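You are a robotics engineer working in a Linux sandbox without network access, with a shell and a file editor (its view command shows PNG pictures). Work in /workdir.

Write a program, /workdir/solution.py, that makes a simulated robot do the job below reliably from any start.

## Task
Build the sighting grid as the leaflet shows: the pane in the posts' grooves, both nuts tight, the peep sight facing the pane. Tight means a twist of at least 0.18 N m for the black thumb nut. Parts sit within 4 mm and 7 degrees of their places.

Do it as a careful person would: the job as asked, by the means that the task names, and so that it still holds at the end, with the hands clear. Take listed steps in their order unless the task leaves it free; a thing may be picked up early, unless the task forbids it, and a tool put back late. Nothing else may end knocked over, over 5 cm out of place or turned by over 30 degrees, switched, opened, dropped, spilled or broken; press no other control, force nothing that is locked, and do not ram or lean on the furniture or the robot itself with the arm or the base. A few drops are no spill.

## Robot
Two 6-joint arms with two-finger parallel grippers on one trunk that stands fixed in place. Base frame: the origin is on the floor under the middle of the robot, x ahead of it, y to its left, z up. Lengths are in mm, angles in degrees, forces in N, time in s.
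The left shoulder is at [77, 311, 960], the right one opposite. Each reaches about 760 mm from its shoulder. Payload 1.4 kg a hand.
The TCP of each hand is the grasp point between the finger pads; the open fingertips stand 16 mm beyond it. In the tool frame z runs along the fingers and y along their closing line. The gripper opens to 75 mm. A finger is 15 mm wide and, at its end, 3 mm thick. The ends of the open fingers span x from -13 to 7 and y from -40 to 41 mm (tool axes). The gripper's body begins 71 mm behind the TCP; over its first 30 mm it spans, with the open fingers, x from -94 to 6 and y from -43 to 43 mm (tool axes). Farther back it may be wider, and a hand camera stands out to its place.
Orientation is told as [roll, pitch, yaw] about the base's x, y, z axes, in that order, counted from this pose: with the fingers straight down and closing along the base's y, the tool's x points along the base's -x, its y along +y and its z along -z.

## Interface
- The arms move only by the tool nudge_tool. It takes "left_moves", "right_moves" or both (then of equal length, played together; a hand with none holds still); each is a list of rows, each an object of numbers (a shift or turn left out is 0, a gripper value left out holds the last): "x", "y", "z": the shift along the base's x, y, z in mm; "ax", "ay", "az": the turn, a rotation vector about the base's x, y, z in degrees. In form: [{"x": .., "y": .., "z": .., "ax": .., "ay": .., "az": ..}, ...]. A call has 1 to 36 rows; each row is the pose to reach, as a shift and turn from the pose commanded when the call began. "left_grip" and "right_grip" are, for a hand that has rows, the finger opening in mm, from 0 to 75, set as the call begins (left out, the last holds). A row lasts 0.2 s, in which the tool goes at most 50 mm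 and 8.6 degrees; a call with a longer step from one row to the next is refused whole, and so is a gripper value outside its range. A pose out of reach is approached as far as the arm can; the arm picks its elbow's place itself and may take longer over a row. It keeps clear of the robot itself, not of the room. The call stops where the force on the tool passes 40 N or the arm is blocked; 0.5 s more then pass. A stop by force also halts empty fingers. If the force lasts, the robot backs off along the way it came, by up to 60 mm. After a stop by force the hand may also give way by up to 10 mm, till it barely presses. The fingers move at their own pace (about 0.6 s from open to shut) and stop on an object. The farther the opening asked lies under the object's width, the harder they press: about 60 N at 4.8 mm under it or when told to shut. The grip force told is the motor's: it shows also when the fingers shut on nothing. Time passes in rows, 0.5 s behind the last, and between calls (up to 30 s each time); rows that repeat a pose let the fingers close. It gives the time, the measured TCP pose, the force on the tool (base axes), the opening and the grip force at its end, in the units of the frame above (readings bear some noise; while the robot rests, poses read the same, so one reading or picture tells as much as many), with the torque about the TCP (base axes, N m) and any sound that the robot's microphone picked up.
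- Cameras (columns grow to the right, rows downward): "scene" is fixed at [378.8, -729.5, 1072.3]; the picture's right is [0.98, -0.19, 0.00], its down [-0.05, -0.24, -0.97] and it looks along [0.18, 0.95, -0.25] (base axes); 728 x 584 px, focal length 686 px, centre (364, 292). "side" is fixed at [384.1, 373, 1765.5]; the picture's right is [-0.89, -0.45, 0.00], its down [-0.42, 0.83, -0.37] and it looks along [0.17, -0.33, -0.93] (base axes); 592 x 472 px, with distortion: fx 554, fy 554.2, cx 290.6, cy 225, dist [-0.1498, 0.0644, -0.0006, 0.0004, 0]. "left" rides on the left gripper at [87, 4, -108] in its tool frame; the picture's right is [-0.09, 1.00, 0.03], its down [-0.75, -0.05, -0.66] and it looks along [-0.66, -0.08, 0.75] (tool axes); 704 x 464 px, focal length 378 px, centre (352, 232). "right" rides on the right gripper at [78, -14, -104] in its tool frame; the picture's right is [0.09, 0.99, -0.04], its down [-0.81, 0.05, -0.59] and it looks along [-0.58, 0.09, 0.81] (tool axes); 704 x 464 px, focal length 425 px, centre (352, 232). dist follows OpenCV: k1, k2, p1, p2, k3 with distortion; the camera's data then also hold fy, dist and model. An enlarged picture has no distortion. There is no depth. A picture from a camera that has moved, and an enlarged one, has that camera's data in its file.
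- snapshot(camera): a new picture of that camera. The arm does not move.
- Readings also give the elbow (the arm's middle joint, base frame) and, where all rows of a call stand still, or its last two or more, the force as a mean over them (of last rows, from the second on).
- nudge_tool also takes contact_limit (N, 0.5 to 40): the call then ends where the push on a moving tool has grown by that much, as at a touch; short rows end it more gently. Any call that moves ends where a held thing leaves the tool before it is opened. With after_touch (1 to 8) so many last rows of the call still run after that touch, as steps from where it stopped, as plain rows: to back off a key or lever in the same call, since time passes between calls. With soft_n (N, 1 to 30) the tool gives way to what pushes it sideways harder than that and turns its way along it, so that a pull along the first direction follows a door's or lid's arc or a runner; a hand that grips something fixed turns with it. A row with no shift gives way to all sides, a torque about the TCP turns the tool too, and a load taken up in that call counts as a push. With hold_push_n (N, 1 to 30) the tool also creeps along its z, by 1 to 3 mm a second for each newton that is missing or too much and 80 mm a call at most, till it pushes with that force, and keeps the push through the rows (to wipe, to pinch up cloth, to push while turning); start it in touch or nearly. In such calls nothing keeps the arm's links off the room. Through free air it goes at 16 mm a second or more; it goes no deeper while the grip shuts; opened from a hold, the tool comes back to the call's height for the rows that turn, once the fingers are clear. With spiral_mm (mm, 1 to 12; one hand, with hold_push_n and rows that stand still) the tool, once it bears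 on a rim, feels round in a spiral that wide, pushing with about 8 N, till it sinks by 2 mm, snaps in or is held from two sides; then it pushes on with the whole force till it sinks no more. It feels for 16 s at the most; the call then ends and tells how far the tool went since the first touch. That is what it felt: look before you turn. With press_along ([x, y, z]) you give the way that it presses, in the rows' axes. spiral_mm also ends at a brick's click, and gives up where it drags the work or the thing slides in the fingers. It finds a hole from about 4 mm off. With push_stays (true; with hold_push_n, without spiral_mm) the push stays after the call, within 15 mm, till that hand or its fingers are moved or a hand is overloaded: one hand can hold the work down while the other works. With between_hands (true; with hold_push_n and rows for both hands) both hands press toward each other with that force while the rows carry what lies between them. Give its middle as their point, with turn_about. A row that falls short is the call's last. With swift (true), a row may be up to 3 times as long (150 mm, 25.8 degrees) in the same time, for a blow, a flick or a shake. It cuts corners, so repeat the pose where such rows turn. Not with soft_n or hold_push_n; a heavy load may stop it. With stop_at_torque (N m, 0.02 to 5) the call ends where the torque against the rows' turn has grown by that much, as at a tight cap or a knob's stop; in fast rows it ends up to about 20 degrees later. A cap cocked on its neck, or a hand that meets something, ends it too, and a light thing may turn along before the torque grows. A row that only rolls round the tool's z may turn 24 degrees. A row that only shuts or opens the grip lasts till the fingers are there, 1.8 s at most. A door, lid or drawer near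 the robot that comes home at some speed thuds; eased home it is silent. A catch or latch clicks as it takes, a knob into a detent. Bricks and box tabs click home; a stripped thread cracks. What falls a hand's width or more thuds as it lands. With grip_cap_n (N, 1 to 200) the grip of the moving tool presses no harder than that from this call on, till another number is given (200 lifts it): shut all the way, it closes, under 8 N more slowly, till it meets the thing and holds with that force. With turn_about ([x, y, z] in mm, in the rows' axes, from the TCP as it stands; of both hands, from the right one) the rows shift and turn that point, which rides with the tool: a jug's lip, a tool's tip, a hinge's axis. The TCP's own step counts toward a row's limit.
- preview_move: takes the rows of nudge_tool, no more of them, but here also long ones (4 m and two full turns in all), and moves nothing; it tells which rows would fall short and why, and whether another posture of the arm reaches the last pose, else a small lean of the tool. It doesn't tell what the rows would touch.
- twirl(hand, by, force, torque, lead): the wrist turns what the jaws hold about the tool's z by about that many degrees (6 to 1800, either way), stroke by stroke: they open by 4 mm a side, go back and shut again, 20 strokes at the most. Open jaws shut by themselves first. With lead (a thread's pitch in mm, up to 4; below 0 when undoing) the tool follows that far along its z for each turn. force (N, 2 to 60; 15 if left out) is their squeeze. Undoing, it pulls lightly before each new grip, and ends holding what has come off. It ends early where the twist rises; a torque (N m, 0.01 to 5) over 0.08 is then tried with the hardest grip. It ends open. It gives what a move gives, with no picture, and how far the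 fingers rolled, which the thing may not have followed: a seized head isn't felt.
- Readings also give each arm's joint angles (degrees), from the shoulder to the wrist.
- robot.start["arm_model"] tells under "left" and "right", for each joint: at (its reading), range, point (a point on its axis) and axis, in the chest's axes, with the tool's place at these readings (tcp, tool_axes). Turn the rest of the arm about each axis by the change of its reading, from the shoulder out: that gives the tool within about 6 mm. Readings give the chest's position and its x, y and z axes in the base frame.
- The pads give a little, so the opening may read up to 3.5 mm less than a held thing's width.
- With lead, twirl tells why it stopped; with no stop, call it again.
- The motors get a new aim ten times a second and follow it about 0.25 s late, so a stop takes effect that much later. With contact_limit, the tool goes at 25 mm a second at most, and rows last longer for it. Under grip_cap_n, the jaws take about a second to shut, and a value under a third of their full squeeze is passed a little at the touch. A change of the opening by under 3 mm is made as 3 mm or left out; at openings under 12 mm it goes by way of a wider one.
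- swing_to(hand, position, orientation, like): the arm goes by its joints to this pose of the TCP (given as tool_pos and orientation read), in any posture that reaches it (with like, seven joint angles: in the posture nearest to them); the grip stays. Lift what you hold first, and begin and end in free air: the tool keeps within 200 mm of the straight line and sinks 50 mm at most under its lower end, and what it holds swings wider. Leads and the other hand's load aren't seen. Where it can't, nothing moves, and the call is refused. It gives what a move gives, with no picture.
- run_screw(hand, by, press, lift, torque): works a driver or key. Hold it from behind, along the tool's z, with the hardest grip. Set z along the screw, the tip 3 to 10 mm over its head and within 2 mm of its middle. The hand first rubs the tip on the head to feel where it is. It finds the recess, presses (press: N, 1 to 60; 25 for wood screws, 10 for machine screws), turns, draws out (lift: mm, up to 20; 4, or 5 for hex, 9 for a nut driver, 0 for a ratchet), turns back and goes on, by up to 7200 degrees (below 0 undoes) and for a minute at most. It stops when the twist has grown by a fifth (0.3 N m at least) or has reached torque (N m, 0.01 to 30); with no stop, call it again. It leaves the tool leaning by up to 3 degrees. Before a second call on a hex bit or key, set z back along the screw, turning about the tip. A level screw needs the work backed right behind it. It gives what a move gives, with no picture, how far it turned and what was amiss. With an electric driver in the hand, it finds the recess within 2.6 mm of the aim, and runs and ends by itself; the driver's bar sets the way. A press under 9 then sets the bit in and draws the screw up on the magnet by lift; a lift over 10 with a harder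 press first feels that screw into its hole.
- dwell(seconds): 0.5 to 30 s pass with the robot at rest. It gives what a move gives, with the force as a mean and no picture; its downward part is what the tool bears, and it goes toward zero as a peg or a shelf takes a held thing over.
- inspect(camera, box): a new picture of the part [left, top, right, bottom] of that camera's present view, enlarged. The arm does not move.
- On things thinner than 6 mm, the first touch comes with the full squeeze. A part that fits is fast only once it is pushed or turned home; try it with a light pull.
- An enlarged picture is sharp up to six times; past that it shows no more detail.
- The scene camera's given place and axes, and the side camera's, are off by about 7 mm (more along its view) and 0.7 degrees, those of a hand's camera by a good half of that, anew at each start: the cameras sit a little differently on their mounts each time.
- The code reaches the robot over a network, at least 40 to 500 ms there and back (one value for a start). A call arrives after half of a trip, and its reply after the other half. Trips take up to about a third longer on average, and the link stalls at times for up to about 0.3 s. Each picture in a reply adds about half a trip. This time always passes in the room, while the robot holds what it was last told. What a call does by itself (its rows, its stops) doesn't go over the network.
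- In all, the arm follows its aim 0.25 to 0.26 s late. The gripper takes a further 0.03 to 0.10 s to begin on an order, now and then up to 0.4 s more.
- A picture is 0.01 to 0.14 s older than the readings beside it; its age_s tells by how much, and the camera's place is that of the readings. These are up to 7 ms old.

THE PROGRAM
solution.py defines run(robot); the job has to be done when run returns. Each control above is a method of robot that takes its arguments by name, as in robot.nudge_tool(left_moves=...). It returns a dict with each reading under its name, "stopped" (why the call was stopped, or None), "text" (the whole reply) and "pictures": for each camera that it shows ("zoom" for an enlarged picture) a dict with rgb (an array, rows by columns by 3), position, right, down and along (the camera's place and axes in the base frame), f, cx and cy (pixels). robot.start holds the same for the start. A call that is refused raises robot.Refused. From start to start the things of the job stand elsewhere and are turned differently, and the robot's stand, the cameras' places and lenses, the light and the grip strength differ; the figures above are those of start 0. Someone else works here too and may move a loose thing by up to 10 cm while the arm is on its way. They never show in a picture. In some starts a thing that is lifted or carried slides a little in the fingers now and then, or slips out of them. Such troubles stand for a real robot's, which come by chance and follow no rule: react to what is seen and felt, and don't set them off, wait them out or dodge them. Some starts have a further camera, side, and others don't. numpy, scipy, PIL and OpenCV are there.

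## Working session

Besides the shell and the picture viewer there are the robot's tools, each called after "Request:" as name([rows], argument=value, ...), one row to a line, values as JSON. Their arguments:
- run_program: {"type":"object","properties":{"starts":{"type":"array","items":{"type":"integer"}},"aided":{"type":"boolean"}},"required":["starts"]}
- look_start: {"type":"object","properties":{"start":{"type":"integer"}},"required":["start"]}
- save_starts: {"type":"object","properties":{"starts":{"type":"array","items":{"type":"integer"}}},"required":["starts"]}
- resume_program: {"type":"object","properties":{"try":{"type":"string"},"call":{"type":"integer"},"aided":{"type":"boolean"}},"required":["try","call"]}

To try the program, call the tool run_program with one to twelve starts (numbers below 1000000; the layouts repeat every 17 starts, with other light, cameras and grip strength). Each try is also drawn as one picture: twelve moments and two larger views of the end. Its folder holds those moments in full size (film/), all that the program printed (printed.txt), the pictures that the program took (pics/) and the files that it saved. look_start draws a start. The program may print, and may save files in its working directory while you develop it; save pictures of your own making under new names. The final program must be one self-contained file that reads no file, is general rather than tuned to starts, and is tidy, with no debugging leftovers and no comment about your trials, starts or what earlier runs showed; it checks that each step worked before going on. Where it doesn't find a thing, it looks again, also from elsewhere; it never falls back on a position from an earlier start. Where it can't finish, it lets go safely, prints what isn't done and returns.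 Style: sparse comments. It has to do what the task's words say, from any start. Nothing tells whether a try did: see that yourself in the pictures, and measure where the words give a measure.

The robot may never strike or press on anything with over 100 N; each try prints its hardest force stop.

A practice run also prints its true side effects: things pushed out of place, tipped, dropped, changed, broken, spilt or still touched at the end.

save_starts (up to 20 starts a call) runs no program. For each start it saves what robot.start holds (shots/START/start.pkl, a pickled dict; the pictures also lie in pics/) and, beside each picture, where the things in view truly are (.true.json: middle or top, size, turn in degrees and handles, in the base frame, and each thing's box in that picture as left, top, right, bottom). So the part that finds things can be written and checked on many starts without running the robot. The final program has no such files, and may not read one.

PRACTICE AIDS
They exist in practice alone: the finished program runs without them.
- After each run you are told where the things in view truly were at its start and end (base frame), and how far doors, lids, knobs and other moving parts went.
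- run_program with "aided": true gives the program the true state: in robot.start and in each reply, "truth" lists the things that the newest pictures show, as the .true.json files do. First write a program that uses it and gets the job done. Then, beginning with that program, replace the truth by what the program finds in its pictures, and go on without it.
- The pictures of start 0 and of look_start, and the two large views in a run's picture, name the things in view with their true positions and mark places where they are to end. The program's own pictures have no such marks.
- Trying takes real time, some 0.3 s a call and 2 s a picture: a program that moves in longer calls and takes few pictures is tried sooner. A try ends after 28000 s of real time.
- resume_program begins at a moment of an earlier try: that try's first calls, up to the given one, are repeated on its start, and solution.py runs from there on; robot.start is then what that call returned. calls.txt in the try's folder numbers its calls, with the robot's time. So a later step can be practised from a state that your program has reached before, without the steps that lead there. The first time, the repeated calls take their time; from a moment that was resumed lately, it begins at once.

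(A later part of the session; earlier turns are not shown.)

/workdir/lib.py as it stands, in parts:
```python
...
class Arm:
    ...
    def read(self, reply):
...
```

```bash
cd /workdir && cat src/75_seats.py src/78_choice.py src/85_screw.py src/87_tow.py
```

```text
class Seat:
    """Where a part can stay. It goes in straight down by depth, with its ends at +-reach along its x."""

    def __init__(self, name, shape, hosts, where, depth=0.0, reach=0.0, play=1.0, standoff=0.0):
        self.name, self.shape, self.hosts, self.where = name, shape, hosts, where
        self.depth, self.reach, self.play, self.standoff = depth, reach, play, standoff
        self.slack = 20 if depth > 100 else 0

    @property
    def holder(self):
        """What a part in this seat moves with, or None."""
        return self.hosts[0].parent if len(self.hosts) > 1 else next(iter(self.hosts), None)

    def above(self, height):
        """The part's pose when it is this high over the mouth."""
        T = self.where()
        return shifted(T, (self.depth + height) * (T[:3, 2] if self.hosts else UP))

    def short_of(self, T, arm):
        """The pose T, moved toward an arm as far as it takes to be clear of what stands round the mouth."""
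        normal = self.where()[:3, 1]
        return shifted(T, normal * self.standoff * np.sign(normal @ (arm.chain.root - T[:3, 3])))

    def turned(self, yaw, name=None):
        """The same seat for a part that is turned in it."""
        return Seat(name or self.name, self.shape, self.hosts, lambda: self.where() @ upright(0, 0, 0, yaw),
                    self.depth, self.reach, self.play)

    def poses(self):
        """All the poses in which the part fills the seat."""
        return self.where() @ upright(0, 0, 0, np.arange(0, 6.28, self.shape.period or np.pi / 6))

    def heights(self, thing):
        """How high the two ends of a part are over the mouth."""
        return apply(inv(self.above(0)) @ thing.T, np.outer((-1, 1), (self.reach, 0, 0)))[:, 2]


def spot(shape, table, T):
    local = inv(table.T) @ T
    return Seat("on the table", shape, [], lambda: table.T @ local)


def shelf(base):
    return Seat("on the base", RAIL, [base], lambda: base.T @ pose((0, -42, BASE_TOP)), reach=POST_X)


def berth(host, index):
    shape, local = host.shape.berths[index]
    depth = host.shape.corners[:, 2].max() - local[2, 3]
    return Seat(f"in place {index + 1} of the {host.name}", shape, [host], lambda: host.T @ local,
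                depth, *((8, 1.0) if shape is POST else (65, 0.5)))


def socket(name, shape, base, x, y, yaw=0.0):
    return Seat(name, shape, [base], lambda: base.T @ upright(x, y, BASE_TOP - TENON, yaw), TENON, 8, 0.7)


def post_socket(base, index):
    """A post's seat in the base, with its groove facing inward."""
    return socket(f"in socket {index + 1}", POST, base, (2 * index - 1) * POST_X, POST_Y, index * np.pi)


def across(posts, mouth, depth):
    """The level pose midway between the posts at a height of theirs, lowered by depth."""
    a, b = (at(post.T, mouth) for post in posts)
    return upright(*((a + b) / 2 - depth * UP), np.arctan2(b[1] - a[1], b[0] - a[0]))


def grooves(posts):
    depth = POST_TOP - TENON
    return Seat("in the grooves", PANE, posts, lambda: across(posts, (9, 0, POST_TOP), depth), depth, 65, 0.35, 28)


def studs(posts):
    depth = STUD_TOP - POST_TOP
    return Seat("on the posts", RAIL, posts, lambda: across(posts, (0, 0, STUD_TOP), depth), depth, POST_X, 0.55)


def stud(post, index):
    """Where a nut rests before it is turned."""
    return Seat(f"on stud {index + 1}", NUT, [post], lambda: post.T @ pose((0, 0, THREAD_TOP)), STUD_TOP - THREAD_TOP, 0, 0.5)


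def pin(stem, base):
    def where():
        quarters = np.round(yaw_of(inv(stem.T) @ base.T) / (np.pi / 2))
        return stem.T @ upright(0, 0, STEM_TOP, quarters * np.pi / 2)
    return Seat("on the stem", PEEP, [stem], where, PIN_TOP - STEM_TOP, 4, 0.6)
class Move:
    """One arm takes a thing with a grasp, leaning its hand if need be, and leaves it in a seat, turned like target."""

    def __init__(self, cost, arm, thing, grip, width, lean, seat, target):
        self.cost, self.arm, self.thing, self.seat = cost, arm, thing, seat
        self.grip, self.width, self.lean = grip, width, lean
        self.turn = inv(seat.where()) @ target

    def above(self, height):
        return self.seat.above(height) @ self.turn


def lift_for(thing):
    return 16 + (thing.seat.depth if thing.seat else 0)


class Choice:
    """The ways in which the two arms can move one thing, or the arm that holds it can leave it."""

    REGRASP = 2.5
    LEANS = pose(PINCH - np.outer((0, 4, 4), UP), rot(0, np.array([0, 9, -9]) * DEG)) @ pose(-PINCH)

    def __init__(self, world, thing, failed=(), planned=()):
        self.world, self.thing, how = world, thing, HANDLING[thing.shape]
        self.spaces = [Space(world, arm, [thing], True, planned) for arm in world.arms]
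        if any(arm.load is thing for arm in world.arms):
            self.grasps, self.leans = inv(thing.local)[None], np.zeros((2, 1), int)
            self.taking = np.array([[0 if arm.load is thing else np.inf] for arm in world.arms])
            return
        self.grasps, self.own = how.grasps, np.tile(how.costs, (2, 1))
        for move in failed:
            if move.thing is thing:
                apart = norm((self.grasps - move.grip)[:, :3].reshape(-1, 12) / np.tile((0.3, 0.3, 0.3, 30), 3))
                self.own[world.arms.index(move.arm)] += 0.2 + 0.8 * np.exp(-apart ** 2)
        leans = self.LEANS[:1 if thing.seat else None]
        taking = np.array([0.5 * self.costs(thing.T, lift_for(thing), lean) + 2 * (k > 0) for k, lean in enumerate(leans)])
        self.taking, self.leans = taking.min(0) + self.own, taking.argmin(0)

    def costs(self, T, lift, lean=np.eye(4)):
        return np.array([rate(space, self.thing.shape, T, self.grasps @ lean, lift) for space in self.spaces])

    def leaving(self, seat, T):
        """The costs of leaving the thing in a seat. In a deep one it may slide down the last bit by itself."""
        return np.min([self.costs(shifted(T, slack * UP), seat.depth + 10 - slack) + slack / 15 for slack in {0, seat.slack}], 0)

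    def best(self, ends, leaving):
        """The cheapest move to one of the ends (seat, pose), given the costs of leaving the thing there, or None."""
        total = self.taking + np.reshape(leaving, (-1, *self.taking.shape))
        if not np.isfinite(total).any():
            return None
        end, arm, grip = np.unravel_index(total.argmin(), total.shape)
        return Move(total.min(), self.world.arms[arm], self.thing, self.grasps[grip], HANDLING[self.thing.shape].widths[grip],
                    self.LEANS[self.leans[arm, grip]], *ends[end])

    def spots(self, rests, planned=()):
        """Seats on free parts of the table within easy reach, clear of the planned boxes."""
        world, shape, seats = self.world, self.thing.shape, []
        cells = ground(AREA, Clutter.CELL, world.table.place[2])
        taken = Space(world, world.arms[0], [self.thing], True, planned).boxes
        free = np.minimum(world.clutter.room, taken.distance(cells + 10 * UP))
        for T in (upright(0, 0, 0, yaw) @ rest for rest, period in rests for yaw in np.arange(0, period or 0.1, np.pi / 6)):
            footprint = np.unique(np.round(apply(T, shape.sketch)[:, :2] / Clutter.CELL).astype(int), axis=0)
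            room = np.min([np.roll(free, -offset, (0, 1)) for offset in footprint], 0)
            for wish in ((340, 0), (340, 170), (340, -170), (320, 320), (320, -320)):
                cost = np.where(room > 18, norm(cells[..., :2] - wish) + 3 * np.maximum(55 - room, 0), np.inf)
                if cost.min() < 250:
                    seats.append(spot(shape, world.table, shifted(T, cells[np.unravel_index(cost.argmin(), cost.shape)])))
        return seats

    def into(self, seats):
        """The best move straight into one of the seats."""
        ends = [(seat, T) for seat in seats for T in seat.poses()]
        return self.best(ends, [self.leaving(*end) for end in ends])

    def toward(self, seat, stopovers):
        """The move into a seat, or the first of several by way of the stopovers or the table if that is much easier."""
        rests = [rest for rest in self.thing.shape.rests if tilt_of(self.thing.T) > 0.5 or tilt_of(rest[0]) < 0.5]
        ends = [(stop, T) for stop in [seat, *stopovers, *self.spots(rests)] for T in stop.poses()]
        final = np.array([stop is seat for stop, _ in ends])[:, None, None]
        there = np.array([self.leaving(*end) for end in ends])
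        leaving = np.where(final, there, np.inf)
        for _ in range(3):
            onward = (0.5 * there + self.own + leaving.min(0)).min((1, 2), keepdims=True)
            leaving = np.where(final, there, 0.5 * there + self.REGRASP + onward)
        return self.best(ends, leaving)
class Screwing:
    """Runs a thumb nut down its stud in strokes of a tilted hand, and tightens it."""

    STEP = 5 * DEG
    TWIST = 0.22
    SEATED = POST_TOP + RAIL_HEIGHT - STUD_TOP

    def __init__(self, worker, nut):
        self.worker, self.world, self.nut, self.post = worker, worker.world, nut, nut.seat.hosts[0]
        ways = [self.stroke(arm, tilt * DEG) for arm in self.world.arms for tilt in range(0, 61, 5)]
        _, self.arm, self.grasps = max(ways, key=lambda way: way[0])
        if len(self.grasps) < 6:
            raise Setback(f"no hand has room to turn the {nut.name}")

    def stroke(self, arm, tilt):
        """The best unbroken clockwise run of grasps with this tilt, and its merit."""
        grasps = np.array([grasp(0, 4.5, -azimuth, tilt) for azimuth in np.arange(0, 3.5 * np.pi, self.STEP)])
        q, cost = strain(arm, shifted(self.nut.T, np.outer((2, -self.gap), UP))[:, None] @ grasps)
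        space, cost = Space(self.world, arm, [self.nut, self.post], True), cost.max(0)
        cost[space.clearance(q[1], 48) < 1.5] = np.inf
        best = 0.0, arm, []
        for limit in (1.8, 2.4, 3.5, 6):
            runs, count = ndimage.label(cost < limit)
            for run in (grasps[runs == k + 1][1:-1] for k in range(count)):
                best = max(best, (len(run) * np.cos(tilt / 1.5) / (2 + limit), arm, run), key=lambda way: way[0])
        return best

    def path(self, rise):
        return self.arm.inverse(upright(*self.nut.place + rise * UP, yaw_of(self.nut.T)) @ self.grasps)[0]

    @property
    def gap(self):
        return self.nut.seat.heights(self.nut)[0] - self.SEATED

    def look(self):
        self.nut.loosen(spread((0.1, 0.1, 0.6), (0.2, 0.2, 0)))
        self.worker.unsettle(self.post)
        pictures = [self.world.snapshot(self.arm.side)]
        self.world.fit(pictures, self.nut, self.post, *(thing for thing in self.world.things if thing.shape in (RAIL, BASE)))
        if self.world.agreement(pictures, self.nut) < 0.2:
            self.worker.expect(self.worker.pictures_of(self.arm, self.nut.middle, 80), self.nut)

    def turn(self):
        """Makes one stroke, and tells whether the twist rose."""
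        try:
            self.arm.glide(self.path(-0.5)[1:], turn=7.5, wait=5, settle=0, stop_at_torque=0.15, **self.arm.gripping(0, 20))
        except Stopped as stop:
            return "torque" in str(stop)
        return False

    def go_back(self, first):
        path = self.path(1)
        here = norm(path - self.arm.q).argmin()
        way = path[np.linspace(here, first, abs(here - first) + 1).round().astype(int)]
        self.arm.glide(way, 40, 13, wait=3, settle=1, swift=True, **self.arm.gripping(48))
        self.look()

    def nudge(self, first, press):
        """Turns on slowly by a few steps, and tells the twist that the motors then give."""
        self.arm.glide(self.path(0)[first + 1:first + 4], turn=1.5, wait=3, settle=5, press=-press * UP, relax=False)
        twist = self.arm.twist(self.nut.place)
        trace(" nudge", press, round(twist, 2), self.arm.reply[self.arm.side + "_ft_torque"], self.arm.reply[self.arm.side + "_gripper_force"])
        self.arm.relax()
        self.go_back(first)
        return twist

    def tighten(self):
        """Turns with a firm grip, bearing down to hold the base, until the twist is well over that of the empty hand."""
        first, twists = len(self.grasps) // 3, []
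        self.go_back(first)
        friction = self.nudge(first, 0)
        for _ in range(4):
            self.arm.jaws(0, 52)
            if not 22 < self.arm.opening < 28:
                raise Setback(f"the fingers missed the {self.nut.name}")
            twists.append(self.nudge(first, 9) - friction)
            if len(twists) > 1 and np.mean(twists[-2:]) > self.TWIST:
                return True
        return False

    def run(self):
        worker, arm = self.worker, self.arm
        trace("===== screw", arm.side, "tilt", int(np.arccos(-self.grasps[0][2, 2]) / DEG + .5), "arc", len(self.grasps) * 5, "clock", arm.reply["clock"])
        worker.park(self.world.other(arm))
        worker.travel(arm, self.path(30)[0], 48)
        self.world.locate(arm)
        arm.slide(arm.forward(self.path(0)[0]))
        for _ in range(int(10 * 2 * np.pi / (self.STEP * (len(self.grasps) - 1)))):
            resisted = self.turn()
            trace(" stroke", resisted, round(self.gap, 1), arm.opening, arm.reply[arm.side + "_ft_torque"])
            if self.gap < (4 if resisted else -0.5):
                if self.tighten():
                    arm.slide(backed_off(arm.T, 50))
                    worker.unsettle(self.post.parent, by=4)
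                    self.world.fit(worker.pictures_of(arm, self.post.middle, 350), *self.world.resting)
                    return
                if resisted:
                    break
            self.go_back(0)
        raise Setback(f"the {self.nut.name} doesn't get tight")
class Towing:
    """Draws a part over the table, by shut fingertips in one of its holes, to where it can be taken."""

    DISTANCES = (25, 52, 80)
    ANGLES = np.array(list(itertools.product(range(0, 360, 15), (-15, 15, 30, 42), (0, 25, -25, 40, -40, 50, -50)))) * DEG

    def __init__(self, worker, thing):
        self.worker, self.world, self.thing = worker, worker.world, thing
        self.loose = [part for part in self.world.things if part.shape in HANDLING and not part.seat and part is not thing]
        self.arm = self.hook = self.poses = None
        if thing.shape.holes and not thing.seat and tilt_of(thing.T) < 0.2 and (now := self.hardship(thing.T)) > 4.5:
            self.plan(now - 1)

    def plan(self, best):
        """Looks for a pull that costs less than best."""
        for distance, (hole, width), way in itertools.product(self.DISTANCES, self.thing.shape.holes, np.c_[circle(2), np.zeros(24)]):
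            poses, cost = self.course(hole, way, distance), distance / 200
            if cost < best and self.has_room(poses) and (cost := cost + self.hardship(poses[-1])) < best:
                cleared = self.in_the_way(poses)
                effort, arm, hook = self.hooking(hole - min(0.38 * width, 5) * UP, way * distance, cleared)
                cost += effort + 0.7 * len(cleared)
                if cost < best:
                    best, self.arm, self.hook, self.poses = cost, arm, hook, poses

    def hardship(self, T):
        """How awkward it is to take the part at T."""
        shape, how = self.thing.shape, HANDLING[self.thing.shape]
        grasps = (how.grasps[how.costs < 0.5] @ Choice.LEANS[:, None]).reshape(-1, 4, 4)
        return min(8, *(rate(Space(self.world, arm, [self.thing], True), shape, T, grasps, 16).min() for arm in self.world.arms))

    def course(self, hole, way, distance):
        """The thing's poses on its way. It turns in behind the hole, as a trailer does."""
        T, gone = self.thing.T, np.linspace(0, distance, 6)[1:]
        angle = wrap(np.arctan2(way[1], way[0]) - np.arctan2(hole[1], hole[0]) - yaw_of(T))
        turns = angle - 2 * np.arctan(np.tan(angle / 2) * np.exp(-gone * norm(hole[:2]) / 148 ** 2))
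        return pose(at(T, hole) + np.outer(gone, way), rot(2, turns) @ T[:3, :3]) @ pose(-hole)

    def has_room(self, poses):
        """Whether the thing stays on the table and clear of all that can't be taken out of its way."""
        world, shape = self.world, self.thing.shape
        space = Space(world, world.arms[0], [self.thing, *self.loose], True)
        holes = apply(poses[-1], np.array([hole for hole, _ in shape.holes]))
        return space.gap(apply(poses, shape.sketch * (1, 1, 0) + 15 * UP)).min() > 5 and world.clutter.room_at(holes).min() > 16

    def swept(self, poses):
        return [(T, *self.thing.shape.boxes[0]) for T in poses]

    def in_the_way(self, poses):
        return [part for part in self.loose if Boxes(self.swept(poses)).distance(apply(part.T, part.shape.sketch)).min() < 22]

    def hooking(self, point, shift, cleared):
        """The least effort of pulling at a point, with the arm and the tool's pose in the thing's frame that take it."""
        azimuth, tilt, lean = self.ANGLES.T
        R = rot(2, azimuth) @ rot(0, lean) @ rot(1, -tilt) @ FINGERS_DOWN
        corner = np.c_[np.where(tilt > 0, 7, -4.6), -2 * np.sign(lean), np.full(len(R), 16)]
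        tool, ways = pose(at(self.thing.T, point), R) @ pose(-corner), []
        stages = np.stack([backed_off(shifted(tool, 9 * UP), 50), tool, shifted(tool, shift), backed_off(shifted(tool, shift + 15 * UP), 50)], 1)
        for arm in self.world.arms:
            (q, cost), space = strain(arm, stages), Space(self.world, arm, [self.thing, *cleared], True)
            cost = cost.max(1) + 0.6 * np.abs(lean) + 0.5 * (tilt - 0.6) ** 2
            good = np.flatnonzero(cost < 4)
            if len(good):
                gap = space.clearance(q[good].reshape(-1, 6), 0).reshape(len(good), -1).min(1)
                cost = cost[good] + np.where(gap > 4, 4 * np.exp(-np.abs(gap) / 5), np.inf)
                ways.append((cost.min(), arm, inv(self.thing.T) @ tool[good[cost.argmin()]]))
        return min(ways, key=lambda way: way[0], default=(np.inf, None, None))

    def run(self):
        worker, arm, thing = self.worker, self.arm, self.thing
        tips = self.hook @ pose((0, 0, 16))
        shift = (self.poses[-1] @ tips - thing.T @ tips)[:3, 3]
        weight = 6.5e-6 * np.ptp(thing.shape.corners, axis=0).prod()
        trace("===== tow", thing.name, arm.side, tips[:3, 3], (thing.T @ tips)[2, :3], shift, thing.place, yaw_of(thing.T) / DEG, self.poses[-1][:3, 3], yaw_of(self.poses[-1]) / DEG)
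        worker.park(self.world.other(arm))
        worker.approach(arm, thing, shifted(self.hook, 9 * UP), 0)
        start = thing.T @ self.hook
        arm.slide(start, 4, press=-3 * UP, relax=False)
        arm.glide(arm.line(start, shifted(start, shift))[0][1:], 6, press=0.43 * (4.5 + weight) * unit(shift) - 4.5 * UP)
        end = np.r_[at(arm.T, (0, 0, 16))[:2], (thing.T @ tips)[2, 3]]
        arm.slide(shifted(arm.T, 15 * UP), 6)
        arm.slide(backed_off(arm.T, 50))
        arm.jaws(75)
        poses = upright(*end, yaw_of(self.poses[-1]) + DEG * np.array([0, -8, 8, -16, 16])) @ pose(-tips[:3, 3])
        pictures = worker.pictures_of(arm, end, 100 + 3 * thing.shape.radius)
        if not self.world.choose(pictures, thing, poses, spread((6, 6, 0), (0, 0, 4)), 0.35, 0.5):
            raise Setback(f"the {thing.name} did not follow the fingers")
        trace("TOWED", thing.place, yaw_of(thing.T) / DEG)


class BaseTowing(Towing):
    """Draws the empty base to where the later steps are within reach."""

    DISTANCES = (50, 80, 110, 140, 170)

    def panes(self):
        return [Choice(self.world, thing) for thing in self.world.things if thing.shape is PANE]

    def hardship(self, T):
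        """How awkward the nuts and the pane are with the base at T."""
        arms, posts = self.world.arms, apply(T, np.array([(-POST_X, POST_Y, 0), (POST_X, POST_Y, 0)]))
        cost = np.exp((cdist(posts[:, :2], [arm.chain.root[:2] for arm in arms]).min(1) - 590) / 25).sum()
        for choice in self.panes:
            tool = T @ upright(0, POST_Y, [[[BASE_TOP + 10]], [[BASE_TOP + 120]]], [[0], [np.pi]]) @ choice.grasps
            cost += min(8, *((taking + strain(arm, tool)[1].mean(0)).min() for arm, taking in zip(arms, choice.taking)))
        return cost
```

```bash
cd /workdir && cat src/80_work.py
```

```text
# What may have become of a load: mm sunk, mm slid about, degrees of unseen play in the arm, and how unlikely that is.
SLIDES = ((0, 0.5, 0, 0), (0, 0.7, 0.25, 0.02), (3, 3.5, 0.15, 0.07), (11, 4, 0.15, 0.1), (20, 4, 0.15, 0.1), (29, 4, 0.15, 0.1))


def gazes(eyes, point, rng):
    """Poses of a hand camera, rolled at random, that show a point beyond the fingertips."""
    along = unit(point - eyes)
    right = unit(np.cross(along, UP))
    R = np.stack([right, np.cross(along, right), along], -1)
    return pose(eyes, R @ rot(2, rng.uniform(0, 2 * np.pi, len(eyes))) @ rot(0, -16 * DEG))


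class Worker:
    """Looks at things, takes them and sets them down."""

    def __init__(self, robot):
        self.world = World(robot)
        self.rng = self.world.rng

    def travel(self, arm, q, opening=None):
        if opening is not None and abs(opening - arm.grip) > 1:
            arm.jaws(opening)
        path = Space(self.world, arm).route(q, self.rng)
        if path is None:
            raise Setback(f"the {arm.side} arm finds no free way")
        arm.glide(path)

    def park(self, arm):
        q = np.array([-35 * arm.chain.sense[0], 6, 90, 84, 0, 0]) * DEG
        if norm(arm.q - q) > 5 * DEG:
            self.travel(arm, q)

    def watch(self, arm, point, busy, face=None):
        """Points the idle hand's camera at a point, clear of the other arm's postures in busy and not grazing a face."""
        world, count = self.world, 3000
        centres, radii = world.other(arm).body(busy, 50)
        taken = np.c_[centres.reshape(-1, 3), np.tile(radii, len(busy))]
        hiding = np.c_[centres[0] - 12 * UP, radii + 6]
        eyes = arm.chain.root + self.rng.uniform((60, -260, -60), (450, 260, 220), (count, 3))
        T = np.concatenate([[arm.camera.T], gazes(eyes, point, self.rng)])
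        q, cost = strain(arm, T @ inv(arm.camera.local))
        local, along = at(inv(T), point), unit(point - T[:, :3, 3])
        cost += norm(local) / 200 + 0.3 * norm(q - arm.q) + 1.5 * np.abs(along[:, 1]) + 6 * (along[:, 2] + 0.55) ** 2
        cost[0] -= 1
        if face is not None:
            cost += 7 * np.maximum(0.55 - np.abs(along @ face), 0)
        good = np.flatnonzero(np.isfinite(cost) & arm.view.holds(arm.view.project(local), 60) & (local[:, 1] < 0))
        space = Space(world, arm)
        sights = np.linspace(point - 45 * along[good], T[good, :3, 3], 50)
        cost[good] += 3 * (space.boxes.distance(sights).min(0) < 15)
        best = np.inf, None
        for i in good[np.argsort(cost[good])]:
            if cost[i] > best[0]:
                break
            centres, radii = arm.body(q[i], 75)
            apart = (cdist(centres, taken[:, :3]) - radii[:, None] - taken[:, 3]).min()
            cost[i] += 4 * behind_balls(T[i, :3, 3], point[None], hiding)[0]
            cost[i] += 2 * behind_balls(world.cameras["scene"].place, point[None], np.c_[centres, radii + 45])[0]
            if cost[i] < best[0] and apart > 70 and space.clearance(q[i:i + 1], 75)[0] > 35:
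                best = cost[i], i
        if best[1] is None:
            self.park(arm)
        elif best[1]:
            self.travel(arm, q[best[1]], 75)
        world.locate(arm)

    def pictures_of(self, arm, point, width):
        """What the hand's camera and the fixed ones show round a point."""
        world = self.world
        return [world.snapshot(arm.side), *filter(None, (world.zoom(camera, point, width) for camera in world.fixed))]

    def approach(self, arm, thing, G, opening):
        """Brings the tool to the pose G in a thing's frame, making sure that the thing is still there."""
        world = self.world
        self.travel(arm, arm.inverse(backed_off(thing.T @ G, 50))[0], opening)
        picture = world.locate(arm)
        world.fit([picture], *arm.fingers.values())
        self.see_at_hand(arm, picture, thing)
        arm.slide(backed_off(thing.T @ G, 22))
        arm.slide(backed_off(thing.T @ G, 1))
        self.see_at_hand(arm, world.snapshot(arm.side), thing)
        goal = thing.T @ G
        arm.inch(goal, PINCH, axes_of(goal).T / spread((2, 1, 2), 2)[:, None], 6)
        trace("at grasp", axes_of(goal).T @ arm.error(goal, PINCH) / U6)

    def see_at_hand(self, arm, picture, thing):
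        """Fits a thing in the hand's picture, and calls in the fixed cameras if that is doubtful."""
        if self.world.fit([picture], thing) < 0.35:
            arm.joints.loosen(0.3 * DEG)
            self.unsettle(thing)
            self.expect(self.pictures_of(arm, thing.middle, 50 + 2 * thing.shape.radius), thing)

    def expect(self, pictures, thing):
        """Fits a thing that may have been nudged since it was last seen."""
        if self.world.fit(pictures, thing) < 0.3:
            self.unsettle(thing, by=3)
            if self.world.fit(pictures, thing) < 0.3:
                raise Setback(f"the {thing.name} is not where it was")

    def pick(self, move):
        world, arm, thing = self.world, move.arm, move.thing
        self.approach(arm, thing, move.grip @ move.lean, HANDLING[thing.shape].opening)
        arm.jaws(0, HANDLING[thing.shape].force)
        trace("opening", arm.opening, arm.reply[arm.side + "_gripper_force"])
        if not -4 < arm.opening - move.width < 2.5:
            raise Setback(f"the fingers missed the {thing.name}")
        thing.attach(arm.tool)
        arm.load, arm.lost = thing, False
        clear = thing.middle[2] + lift_for(thing)
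        arm.slide(shifted(arm.T, lift_for(thing) * UP), 6)
        thing.loosen(spread((1.5, 2, 1.5), (6, 2.5, 4)), arm.T @ pose(PINCH))
        thing.confine(arm.tool, arm.T @ inv(move.grip), spread((9, 0.3, 9), (0.6, 9, 0.6)), arm.T @ pose(PINCH))
        pictures = self.pictures_of(arm, thing.middle - 15 * UP, 60 + 2 * thing.shape.radius)
        self.see_load(arm, pictures)
        trace("in hand", step_between(pose(PINCH), thing.local @ move.grip @ pose(PINCH)) / U6, arm.opening)
        for host in thing.seat.hosts if thing.seat else ():
            self.unsettle(host, by=5)
            world.fit(pictures, host)
        thing.seat = None
        if thing.middle[2] < clear - 7:
            arm.slide(shifted(arm.T, (clear - thing.middle[2]) * UP), 6)

    def see_load(self, arm, pictures):
        """Finds how the fingers hold their load, which may have slid down in them."""
        world, thing = self.world, arm.load
        before, best = world.belief.state(), (0.2, None)
        for sunk, slide, play, doubt in SLIDES:
            arm.joints.loosen(play * DEG)
            thing.local = inv(arm.T) @ shifted(thing.T, -sunk * UP)
            thing.loosen(spread((slide, 0.3, slide), (0.7, 1.5 * slide, 0.7)), arm.T @ pose(PINCH))
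            world.fit(pictures, thing)
            score = world.agreement(pictures, thing) - doubt
            trace(" load", sunk, play, round(score, 2))
            if score > best[0]:
                best = score, world.belief.state()
            world.belief.restore(before)
            if best[0] > 0.48 - doubt:
                break
        if not best[1]:
            raise Setback(f"the {thing.name} isn't seen in the fingers")
        world.belief.restore(best[1])

    def goal(self, arm, seat, height):
        """The tool's pose that holds its load this high over a seat's mouth."""
        T, period = seat.above(height), seat.shape.period
        turn = yaw_of(inv(T) @ arm.load.T)
        return T @ upright(0, 0, 0, turn - wrap(turn, period) if period else turn) @ inv(arm.load.local)

    def see_seat(self, arm, seat):
        """Takes pictures of a seat's mouth with all cameras, and fits what the seat is in."""
        world, mouth = self.world, seat.above(5)
        ends = [at(mouth, (x, 0, 0)) for x in ((-seat.reach, seat.reach) if seat.reach > 30 else (0,))]
        pictures = self.pictures_of(arm, mouth[:3, 3], 70 + 1.6 * seat.reach)
        pictures += filter(None, (world.zoom(world.other(arm).side, end, 80) for end in ends))
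        for host in seat.hosts:
            self.expect(pictures, host)
        return pictures

    def aim(self, arm, seat):
        """Brings the load onto the arc along which the shoulder alone lowers it into the mouth."""
        thing, tip = arm.load, arm.load.local[:3, 3]
        rows = [np.eye(6)[3:] / (2 * DEG)]
        for x in (-seat.reach, seat.reach):
            end = at(thing.T, (x, 0, 0))
            way, skew = arm.joints.jacobian(end)[:3, 1], np.eye(3)
            skew[:2, 2] = -way[:2] / way[2]
            rows.append(skew @ lever(end - thing.place)[:3] / np.sqrt(2) / np.array([[seat.play], [seat.play], [2.2]]))
        weights, goal = np.vstack(rows), self.goal(arm, seat, 0)
        swing = arm.joints.jacobian(goal[:3, 3])[:, 1]
        goal = moved(goal, swing * 3.0 / swing[2])
        aimed = norm(weights @ arm.error(goal, tip)) < 1.25
        trace(" aim", norm(weights @ arm.error(goal, tip)), arm.error(goal, tip) / U6, "doubt", thing.doubt(seat.hosts[0], thing.place) / U6)
        if not aimed:
            arm.inch(goal, tip, weights)
        return aimed

    def lower(self, arm, seat):
        """Lets the shoulder sink until the load is in the mouth or rests on its rim."""
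        for _ in range(4):
            height = seat.heights(arm.load).max()
            trace(" lower", seat.heights(arm.load), arm.error(self.goal(arm, seat, 0), arm.load.local[:3, 3]) / U6)
            if height < -1.5:
                return
            arm.pulse(np.eye(6)[1] * (height + 2.5) / -arm.joints.jacobian(arm.load.place)[2, 1], free=False)

    def insert(self, arm, seat):
        thing = arm.load
        self.see_load(arm, self.see_seat(arm, seat))
        if seat.standoff:
            arm.slide(seat.short_of(self.goal(arm, seat, 10), arm), 6)
            arm.slide(self.goal(arm, seat, 10), 5)
        arm.slide(self.goal(arm, seat, 5), 6)
        for _ in range(5):
            for _ in range(4):
                self.see_load(arm, self.see_seat(arm, seat))
                if self.aim(arm, seat):
                    break
            self.lower(arm, seat)
            arm.slide(self.goal(arm, seat, -8), 3)
            trace(" entered", seat.heights(thing))
            self.unsettle(*seat.hosts)
            self.see_load(arm, self.see_seat(arm, seat))
            trace(" seen", seat.heights(thing), step_between(self.goal(arm, seat, 0) @ thing.local, thing.T) / U6)
            if seat.heights(thing).max() < -2.5:
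                return
            arm.slide(self.goal(arm, seat, 5), 6)
            self.unsettle(*seat.hosts)
        raise Setback(f"the {thing.name} doesn't go {seat.name}")

    def unsettle(self, *things, by=1):
        """Allows for what a touch may have done to things."""
        for thing in things:
            if thing.parent is self.world.table:
                thing.loosen(by * spread((1, 1, 0.05), (0, 0, 60 / thing.shape.radius)), pose(thing.middle))
            else:
                thing.loosen(by * spread((0.3, 0.3, 0.1), (0.8, 0.8, 1.5)))
                self.unsettle(thing.parent, by=by)

    def push_home(self, arm, seat):
        """Lowers the load to the bottom of its seat, or as far as the hand has room."""
        space = Space(self.world, arm, [arm.load], True)
        for height in np.arange(-2, seat.slack, 3) - seat.depth:
            if space.clearance(arm.inverse(self.goal(arm, seat, height))[0][None], arm.opening)[0] > 0:
                break
        for _ in range(3):
            arm.slide(self.goal(arm, seat, height), 8)
            trace(" home", seat.heights(arm.load) + seat.depth, arm.error(self.goal(arm, seat, height), arm.load.local[:3, 3]) / U6)
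            if seat.heights(arm.load).max() < height + 3.5:
                return

    def release(self, arm):
        thing, arm.load = arm.load, None
        thing.attach(self.world.table)
        arm.jaws(HANDLING[thing.shape].opening)
        arm.slide(backed_off(arm.T, 50))

    def deliver(self, move):
        """Takes the load to its seat, lets go and checks that it is home."""
        world, arm, thing, seat = self.world, move.arm, move.thing, move.seat
        self.travel(arm, arm.inverse(seat.short_of(move.above(18), arm) @ inv(thing.local))[0])
        if seat.depth:
            mouth, lowest = move.above(0), move.above(-seat.depth) @ inv(thing.local)
            busy = [arm.q, *arm.inverse(np.array([backed_off(lowest, 50), lowest]))[0]]
            self.watch(world.other(arm), mouth[:3, 3], busy, mouth[:3, 1] if thing.shape is PANE else None)
        picture = world.locate(arm)
        try:
            if seat.depth:
                self.insert(arm, seat)
            else:
                self.see_load(arm, [picture])
        except Setback:
            arm.slide(shifted(arm.T, (15 - seat.heights(thing).min()) * UP), 6)
            arm.slide(seat.short_of(arm.T, arm), 6)
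            raise
        self.push_home(arm, seat)
        thing.seat = seat if seat.hosts else None
        home = self.goal(arm, seat, -seat.depth) @ thing.local
        poses = [home, shifted(home, thing.place - home[:3, 3])]
        self.release(arm)
        thing.assume(seat.holder or world.table, home, np.zeros(6))
        self.unsettle(*seat.hosts)
        deviation = spread(0.5, (0.6, 0.6, 2)) if seat.depth else spread((3, 3, 0), (0, 0, 4))
        if not world.choose(self.see_seat(arm, seat), thing, poses, deviation, 0.3, 0.5, seat.holder):
            raise Setback(f"the {thing.name} isn't seen {seat.name}")
        trace("RESULT", thing.name, step_between(home, thing.T) / U6, seat.heights(thing) + seat.depth)
        if seat.depth and seat.heights(thing).max() > 2.5 - seat.depth:
            thing.seat = seat.turned(0, "stuck " + seat.name)
            raise Setback(f"the {thing.name} is {thing.seat.name}")

    def carry(self, move):
        trace("=====", move.thing.name, move.seat.name, move.arm.side, round(move.cost, 1), "tilt", int(np.arctan2(*-(move.above(0) @ move.grip)[2, [0, 2]]) / DEG), "clock", max(a.reply["clock"] for a in self.world.arms))
        self.park(self.world.other(move.arm))
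        if not move.arm.load:
            self.pick(move)
        self.deliver(move)
```

```bash
cd /workdir && cat > build.sh <<'E'
#!/bin/bash
# no arguments: the clean final file (trace lines stripped); with arguments: debug build
cd /workdir
python3 - "$@" <<'P'
import sys,glob,re
parts=[open(f).read().strip('\n') for f in sorted(glob.glob('src/*.py'))]
open('lib.py','w').write('\n\n\n'.join(parts)+'\n')
parts+=[open(f).read().strip('\n') for f in sys.argv[1:]]
text='\n\n\n'.join(parts)+'\n'
if len(sys.argv)==1:
    text=re.sub(r'^ *trace\(.*\n','',text,flags=re.M)
    assert 'trace' not in text and 'U6' not in text
open('solution.py','w').write(text)
P
python3 -m py_compile solution.py
E
./build.sh && wc solution.py && python3 -m pyflakes solution.py 2>&1 | head; df -h . | tail -1; du -sh runs; rm -rf runs/038_*/dump runs/039_*/dump; du -sh runs
```

```text
  2417  13892 117991 solution.py
python3.13: No module named pyflakes
/dev/vda        252G   24G   59G  29% /
21G	runs
14G	runs
```

Request:
run_program(starts=[1001,1002,1003,1004])

```text
start 1001: the program ran to its end; ended at 1140 s after 635 calls; force stops 0; side effects: none; picture: runs/041_start1001/film.png
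truly, at the start (base frame, mm): grid frame base middle [489.0, 113.0, 751.0], turned -73.0 degrees; grooved post middle [369.0, 319.0, 823.0], turned 27.0 degrees; grooved post middle [429.0, 336.0, 823.0], turned 3.0 degrees; grid pane middle [505.0, -49.0, 798.0], turned 24.0 degrees; top rail middle [308.0, 109.0, 748.0], turned 103.0 degrees; sight stem middle [581.0, 333.0, 749.0], turned 39.0 degrees; peep sight middle [275.0, 354.0, 762.0], turned -15.0 degrees; black thumb nut middle [366.0, -94.0, 748.0], turned 72.0 degrees; black thumb nut middle [293.0, -24.0, 748.0], turned -114.0 degrees; thick thumb middle [333.0, 470.0, 768.0], turned -46.0 degrees; post holder middle [429.0, 336.0, 751.0], turned -75.0 degrees; pane holder middle [505.0, -48.0, 752.0], turned -66.0 degrees; wooden palm middle [493.0, 483.0, 788.0], turned -139.0 degrees; prism arm middle [396.0, -217.0, 755.0], turned -51.0 degrees; brass column middle [545.0, -178.0, 817.0], turned -76.0 degrees; column holder middle [545.0, -178.0, 754.0], turned -76.0 degrees
truly, at the end (base frame, mm): grid frame base middle [490.0, 113.0, 751.0], turned -73.0 degrees; grooved post middle [514.0, 198.0, 824.0], turned -75.0 degrees; grooved post middle [557.0, 56.0, 824.0], turned 104.0 degrees; grid pane middle [535.0, 128.0, 816.0], turned -73.0 degrees; top rail middle [536.0, 128.0, 880.0], turned 107.0 degrees; sight stem middle [440.0, 98.0, 773.0], turned 17.0 degrees; peep sight middle [440.0, 98.0, 810.0], turned -72.0 degrees; black thumb nut middle [557.0, 56.0, 895.0], turned 92.0 degrees; black thumb nut middle [514.0, 198.0, 895.0], turned -80.0 degrees; thick thumb middle [333.0, 470.0, 768.0], turned -46.0 degrees; wooden palm middle [493.0, 483.0, 788.0], turned -139.0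 degrees; post holder middle [428.0, 335.0, 751.0], turned -75.0 degrees; lucida board middle [522.0, -423.0, 768.0], turned -58.0 degrees; prism arm middle [396.0, -217.0, 755.0], turned -51.0 degrees; wrist stand middle [444.0, 725.0, 771.0], turned -64.0 degrees; brass column middle [545.0, -178.0, 817.0], turned -76.0 degrees
The sighting grid is built and both nuts are tight.

start 1002: the program ran to its end; ended at 1169 s after 597 calls; force stops 0; side effects: none; picture: runs/041_start1002/film.png
truly, at the start (base frame, mm): grid frame base middle [426.0, -97.0, 751.0], turned 72.0 degrees; grooved post middle [388.0, -239.0, 822.0], turned 73.0 degrees; grooved post middle [447.0, -257.0, 822.0], turned -95.0 degrees; grid pane middle [456.0, 98.0, 798.0], turned 31.0 degrees; top rail middle [395.0, -359.0, 747.0], turned 7.0 degrees; sight stem middle [237.0, 42.0, 766.0], turned -136.0 degrees; peep sight middle [309.0, 7.0, 762.0], turned -6.0 degrees; black thumb nut middle [265.0, -231.0, 748.0], turned 173.0 degrees; black thumb nut middle [251.0, -322.0, 748.0], turned -163.0 degrees; prism arm middle [272.0, -514.0, 754.0], turned -135.0 degrees; post holder middle [447.0, -257.0, 750.0], turned -107.0 degrees; pane holder middle [455.0, 99.0, 752.0], turned -59.0 degrees; brass column middle [506.0, -461.0, 817.0], turned -136.0 degrees; column holder middle [506.0, -461.0, 754.0], turned -136.0 degrees; thick thumb middle [425.0, 240.0, 768.0], turned -148.0 degrees; lucida board middle [419.0, -657.0, 768.0], turned -87.0 degrees
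truly, at the end (base frame, mm): grid frame base middle [426.0, -97.0, 751.0], turned 72.0 degrees; grooved post middle [357.0, -152.0, 823.0], turned 70.0 degrees; grooved post middle [403.0, -12.0, 823.0], turned -111.0 degrees; grid pane middle [380.0, -82.0, 816.0], turned 72.0 degrees; top rail middle [380.0, -82.0, 879.0], turned 72.0 degrees; sight stem middle [475.0, -114.0, 772.0], turned 160.0 degrees; peep sight middle [475.0, -114.0, 810.0], turned -110.0 degrees; black thumb nut middle [358.0, -152.0, 895.0], turned 116.0 degrees; black thumb nut middle [403.0, -12.0, 895.0], turned -31.0 degrees; prism arm middle [272.0, -514.0, 754.0], turned -135.0 degrees; brass column middle [506.0, -461.0, 817.0], turned -136.0 degrees; wrist stand middle [429.0, 421.0, 771.0], turned -111.0 degrees; wooden palm middle [475.0, 314.0, 787.0], turned -144.0 degrees; column holder middle [506.0, -461.0, 754.0], turned -136.0 degrees; long fingertip middle [515.0, 532.0, 776.0], turned -117.0 degrees; thick thumb middle [425.0, 240.0, 768.0], turned -148.0 degrees
The sighting grid is built and both nuts are tight.

start 1003: the program ran to its end; ended at 1669 s after 765 calls; force stops 0; side effects: none; picture: runs/041_start1003/film.png
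truly, at the start (base frame, mm): grid frame base middle [639.0, 56.0, 752.0], turned -96.0 degrees; grooved post middle [706.0, -121.0, 824.0], turned -169.0 degrees; grooved post middle [644.0, -119.0, 824.0], turned -94.0 degrees; grid pane middle [671.0, 229.0, 799.0], turned 169.0 degrees; top rail middle [470.0, 10.0, 749.0], turned -90.0 degrees; sight stem middle [590.0, 362.0, 768.0], turned -43.0 degrees; peep sight middle [464.0, 234.0, 763.0], turned 82.0 degrees; black thumb nut middle [519.0, -119.0, 749.0], turned -179.0 degrees; black thumb nut middle [438.0, -181.0, 749.0], turned 132.0 degrees; prism arm middle [476.0, -288.0, 756.0], turned -49.0 degrees; thick thumb middle [515.0, 445.0, 769.0], turned -78.0 degrees; post holder middle [644.0, -119.0, 752.0], turned 89.0 degrees; pane holder middle [671.0, 228.0, 753.0], turned 79.0 degrees; brass column middle [691.0, -322.0, 818.0], turned -47.0 degrees; column holder middle [691.0, -322.0, 755.0], turned -47.0 degrees; wooden palm middle [640.0, 457.0, 789.0], turned -147.0 degrees
truly, at the end (base frame, mm): grid frame base middle [477.0, 22.0, 752.0], turned -91.0 degrees; grooved post middle [524.0, -53.0, 825.0], turned 87.0 degrees; grooved post middle [526.0, 95.0, 825.0], turned -94.0 degrees; grid pane middle [524.0, 21.0, 817.0], turned 89.0 degrees; top rail middle [525.0, 20.0, 881.0], turned -90.0 degrees; sight stem middle [425.0, 23.0, 774.0], turned -91.0 degrees; peep sight middle [425.0, 23.0, 811.0], turned 89.0 degrees; black thumb nut middle [524.0, -53.0, 896.0], turned 164.0 degrees; black thumb nut middle [526.0, 95.0, 896.0], turned 139.0 degrees; thick thumb middle [515.0, 445.0, 769.0], turned -78.0 degrees; prism arm middle [476.0, -288.0, 756.0], turned -49.0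 degrees; wooden palm middle [640.0, 457.0, 789.0], turned -147.0 degrees; lucida board middle [613.0, -509.0, 769.0], turned -62.0 degrees
The sighting grid is built and both nuts are tight.

start 1004: the program ran to its end; ended at 1132 s after 648 calls; force stops 0; side effects: none; picture: runs/041_start1004/film.png
truly, at the start (base frame, mm): grid frame base middle [432.0, 0.0, 751.0], turned -97.0 degrees; grooved post middle [365.0, 156.0, 822.0], turned 165.0 degrees; grooved post middle [427.0, 152.0, 822.0], turned 9.0 degrees; grid pane middle [448.0, -192.0, 798.0], turned -16.0 degrees; top rail middle [263.0, -72.0, 747.0], turned -90.0 degrees; sight stem middle [257.0, 134.0, 766.0], turned 79.0 degrees; peep sight middle [230.0, 59.0, 762.0], turned -57.0 degrees; black thumb nut middle [342.0, -300.0, 748.0], turned 54.0 degrees; black thumb nut middle [228.0, -233.0, 748.0], turned -17.0 degrees; pane holder middle [448.0, -190.0, 752.0], turned -106.0 degrees; post holder middle [427.0, 152.0, 750.0], turned -93.0 degrees; brass column middle [451.0, -377.0, 817.0], turned -85.0 degrees; prism arm middle [257.0, -380.0, 754.0], turned -130.0 degrees; column holder middle [451.0, -377.0, 754.0], turned -85.0 degrees; wooden palm middle [454.0, 304.0, 787.0], turned -126.0 degrees; thick thumb middle [280.0, 362.0, 768.0], turned -73.0 degrees
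truly, at the end (base frame, mm): grid frame base middle [432.0, 0.0, 751.0], turned -97.0 degrees; grooved post middle [489.0, 67.0, 823.0], turned -100.0 degrees; grooved post middle [470.0, -79.0, 823.0], turned 80.0 degrees; grid pane middle [479.0, -5.0, 816.0], turned 83.0 degrees; top rail middle [480.0, -7.0, 879.0], turned -97.0 degrees; sight stem middle [380.0, 7.0, 772.0], turned 172.0 degrees; peep sight middle [381.0, 7.0, 810.0], turned -98.0 degrees; black thumb nut middle [470.0, -79.0, 895.0], turned 99.0 degrees; black thumb nut middle [489.0, 67.0, 895.0], turned 56.0 degrees; thick thumb middle [280.0, 362.0, 768.0], turned -73.0 degrees; prism arm middle [257.0, -380.0, 754.0], turned -130.0 degrees; wrist stand middle [328.0, 510.0, 771.0], turned -78.0 degrees; brass column middle [451.0, -377.0, 817.0], turned -85.0 degrees; column holder middle [451.0, -377.0, 754.0], turned -85.0 degrees; lucida board middle [406.0, -591.0, 768.0], turned -96.0 degrees; wooden palm middle [454.0, 304.0, 787.0], turned -126.0 degrees
Setback: the nut is not where it was.
The sighting grid is built and both nuts are tight.
```

```bash
cd /workdir && cp solution.py bak/solution041.py && cp -r src bak/src041; ls runs/041_start1003
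```

```text
calls.txt
film
film.png
pics
printed.txt
solution.py
```

View /workdir/runs/041_start1003/film.png

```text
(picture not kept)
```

```bash
cd /workdir && ./build.sh exp/dbg.py && rm -rf runs/041_*/pics
```

```text
(no output)
```

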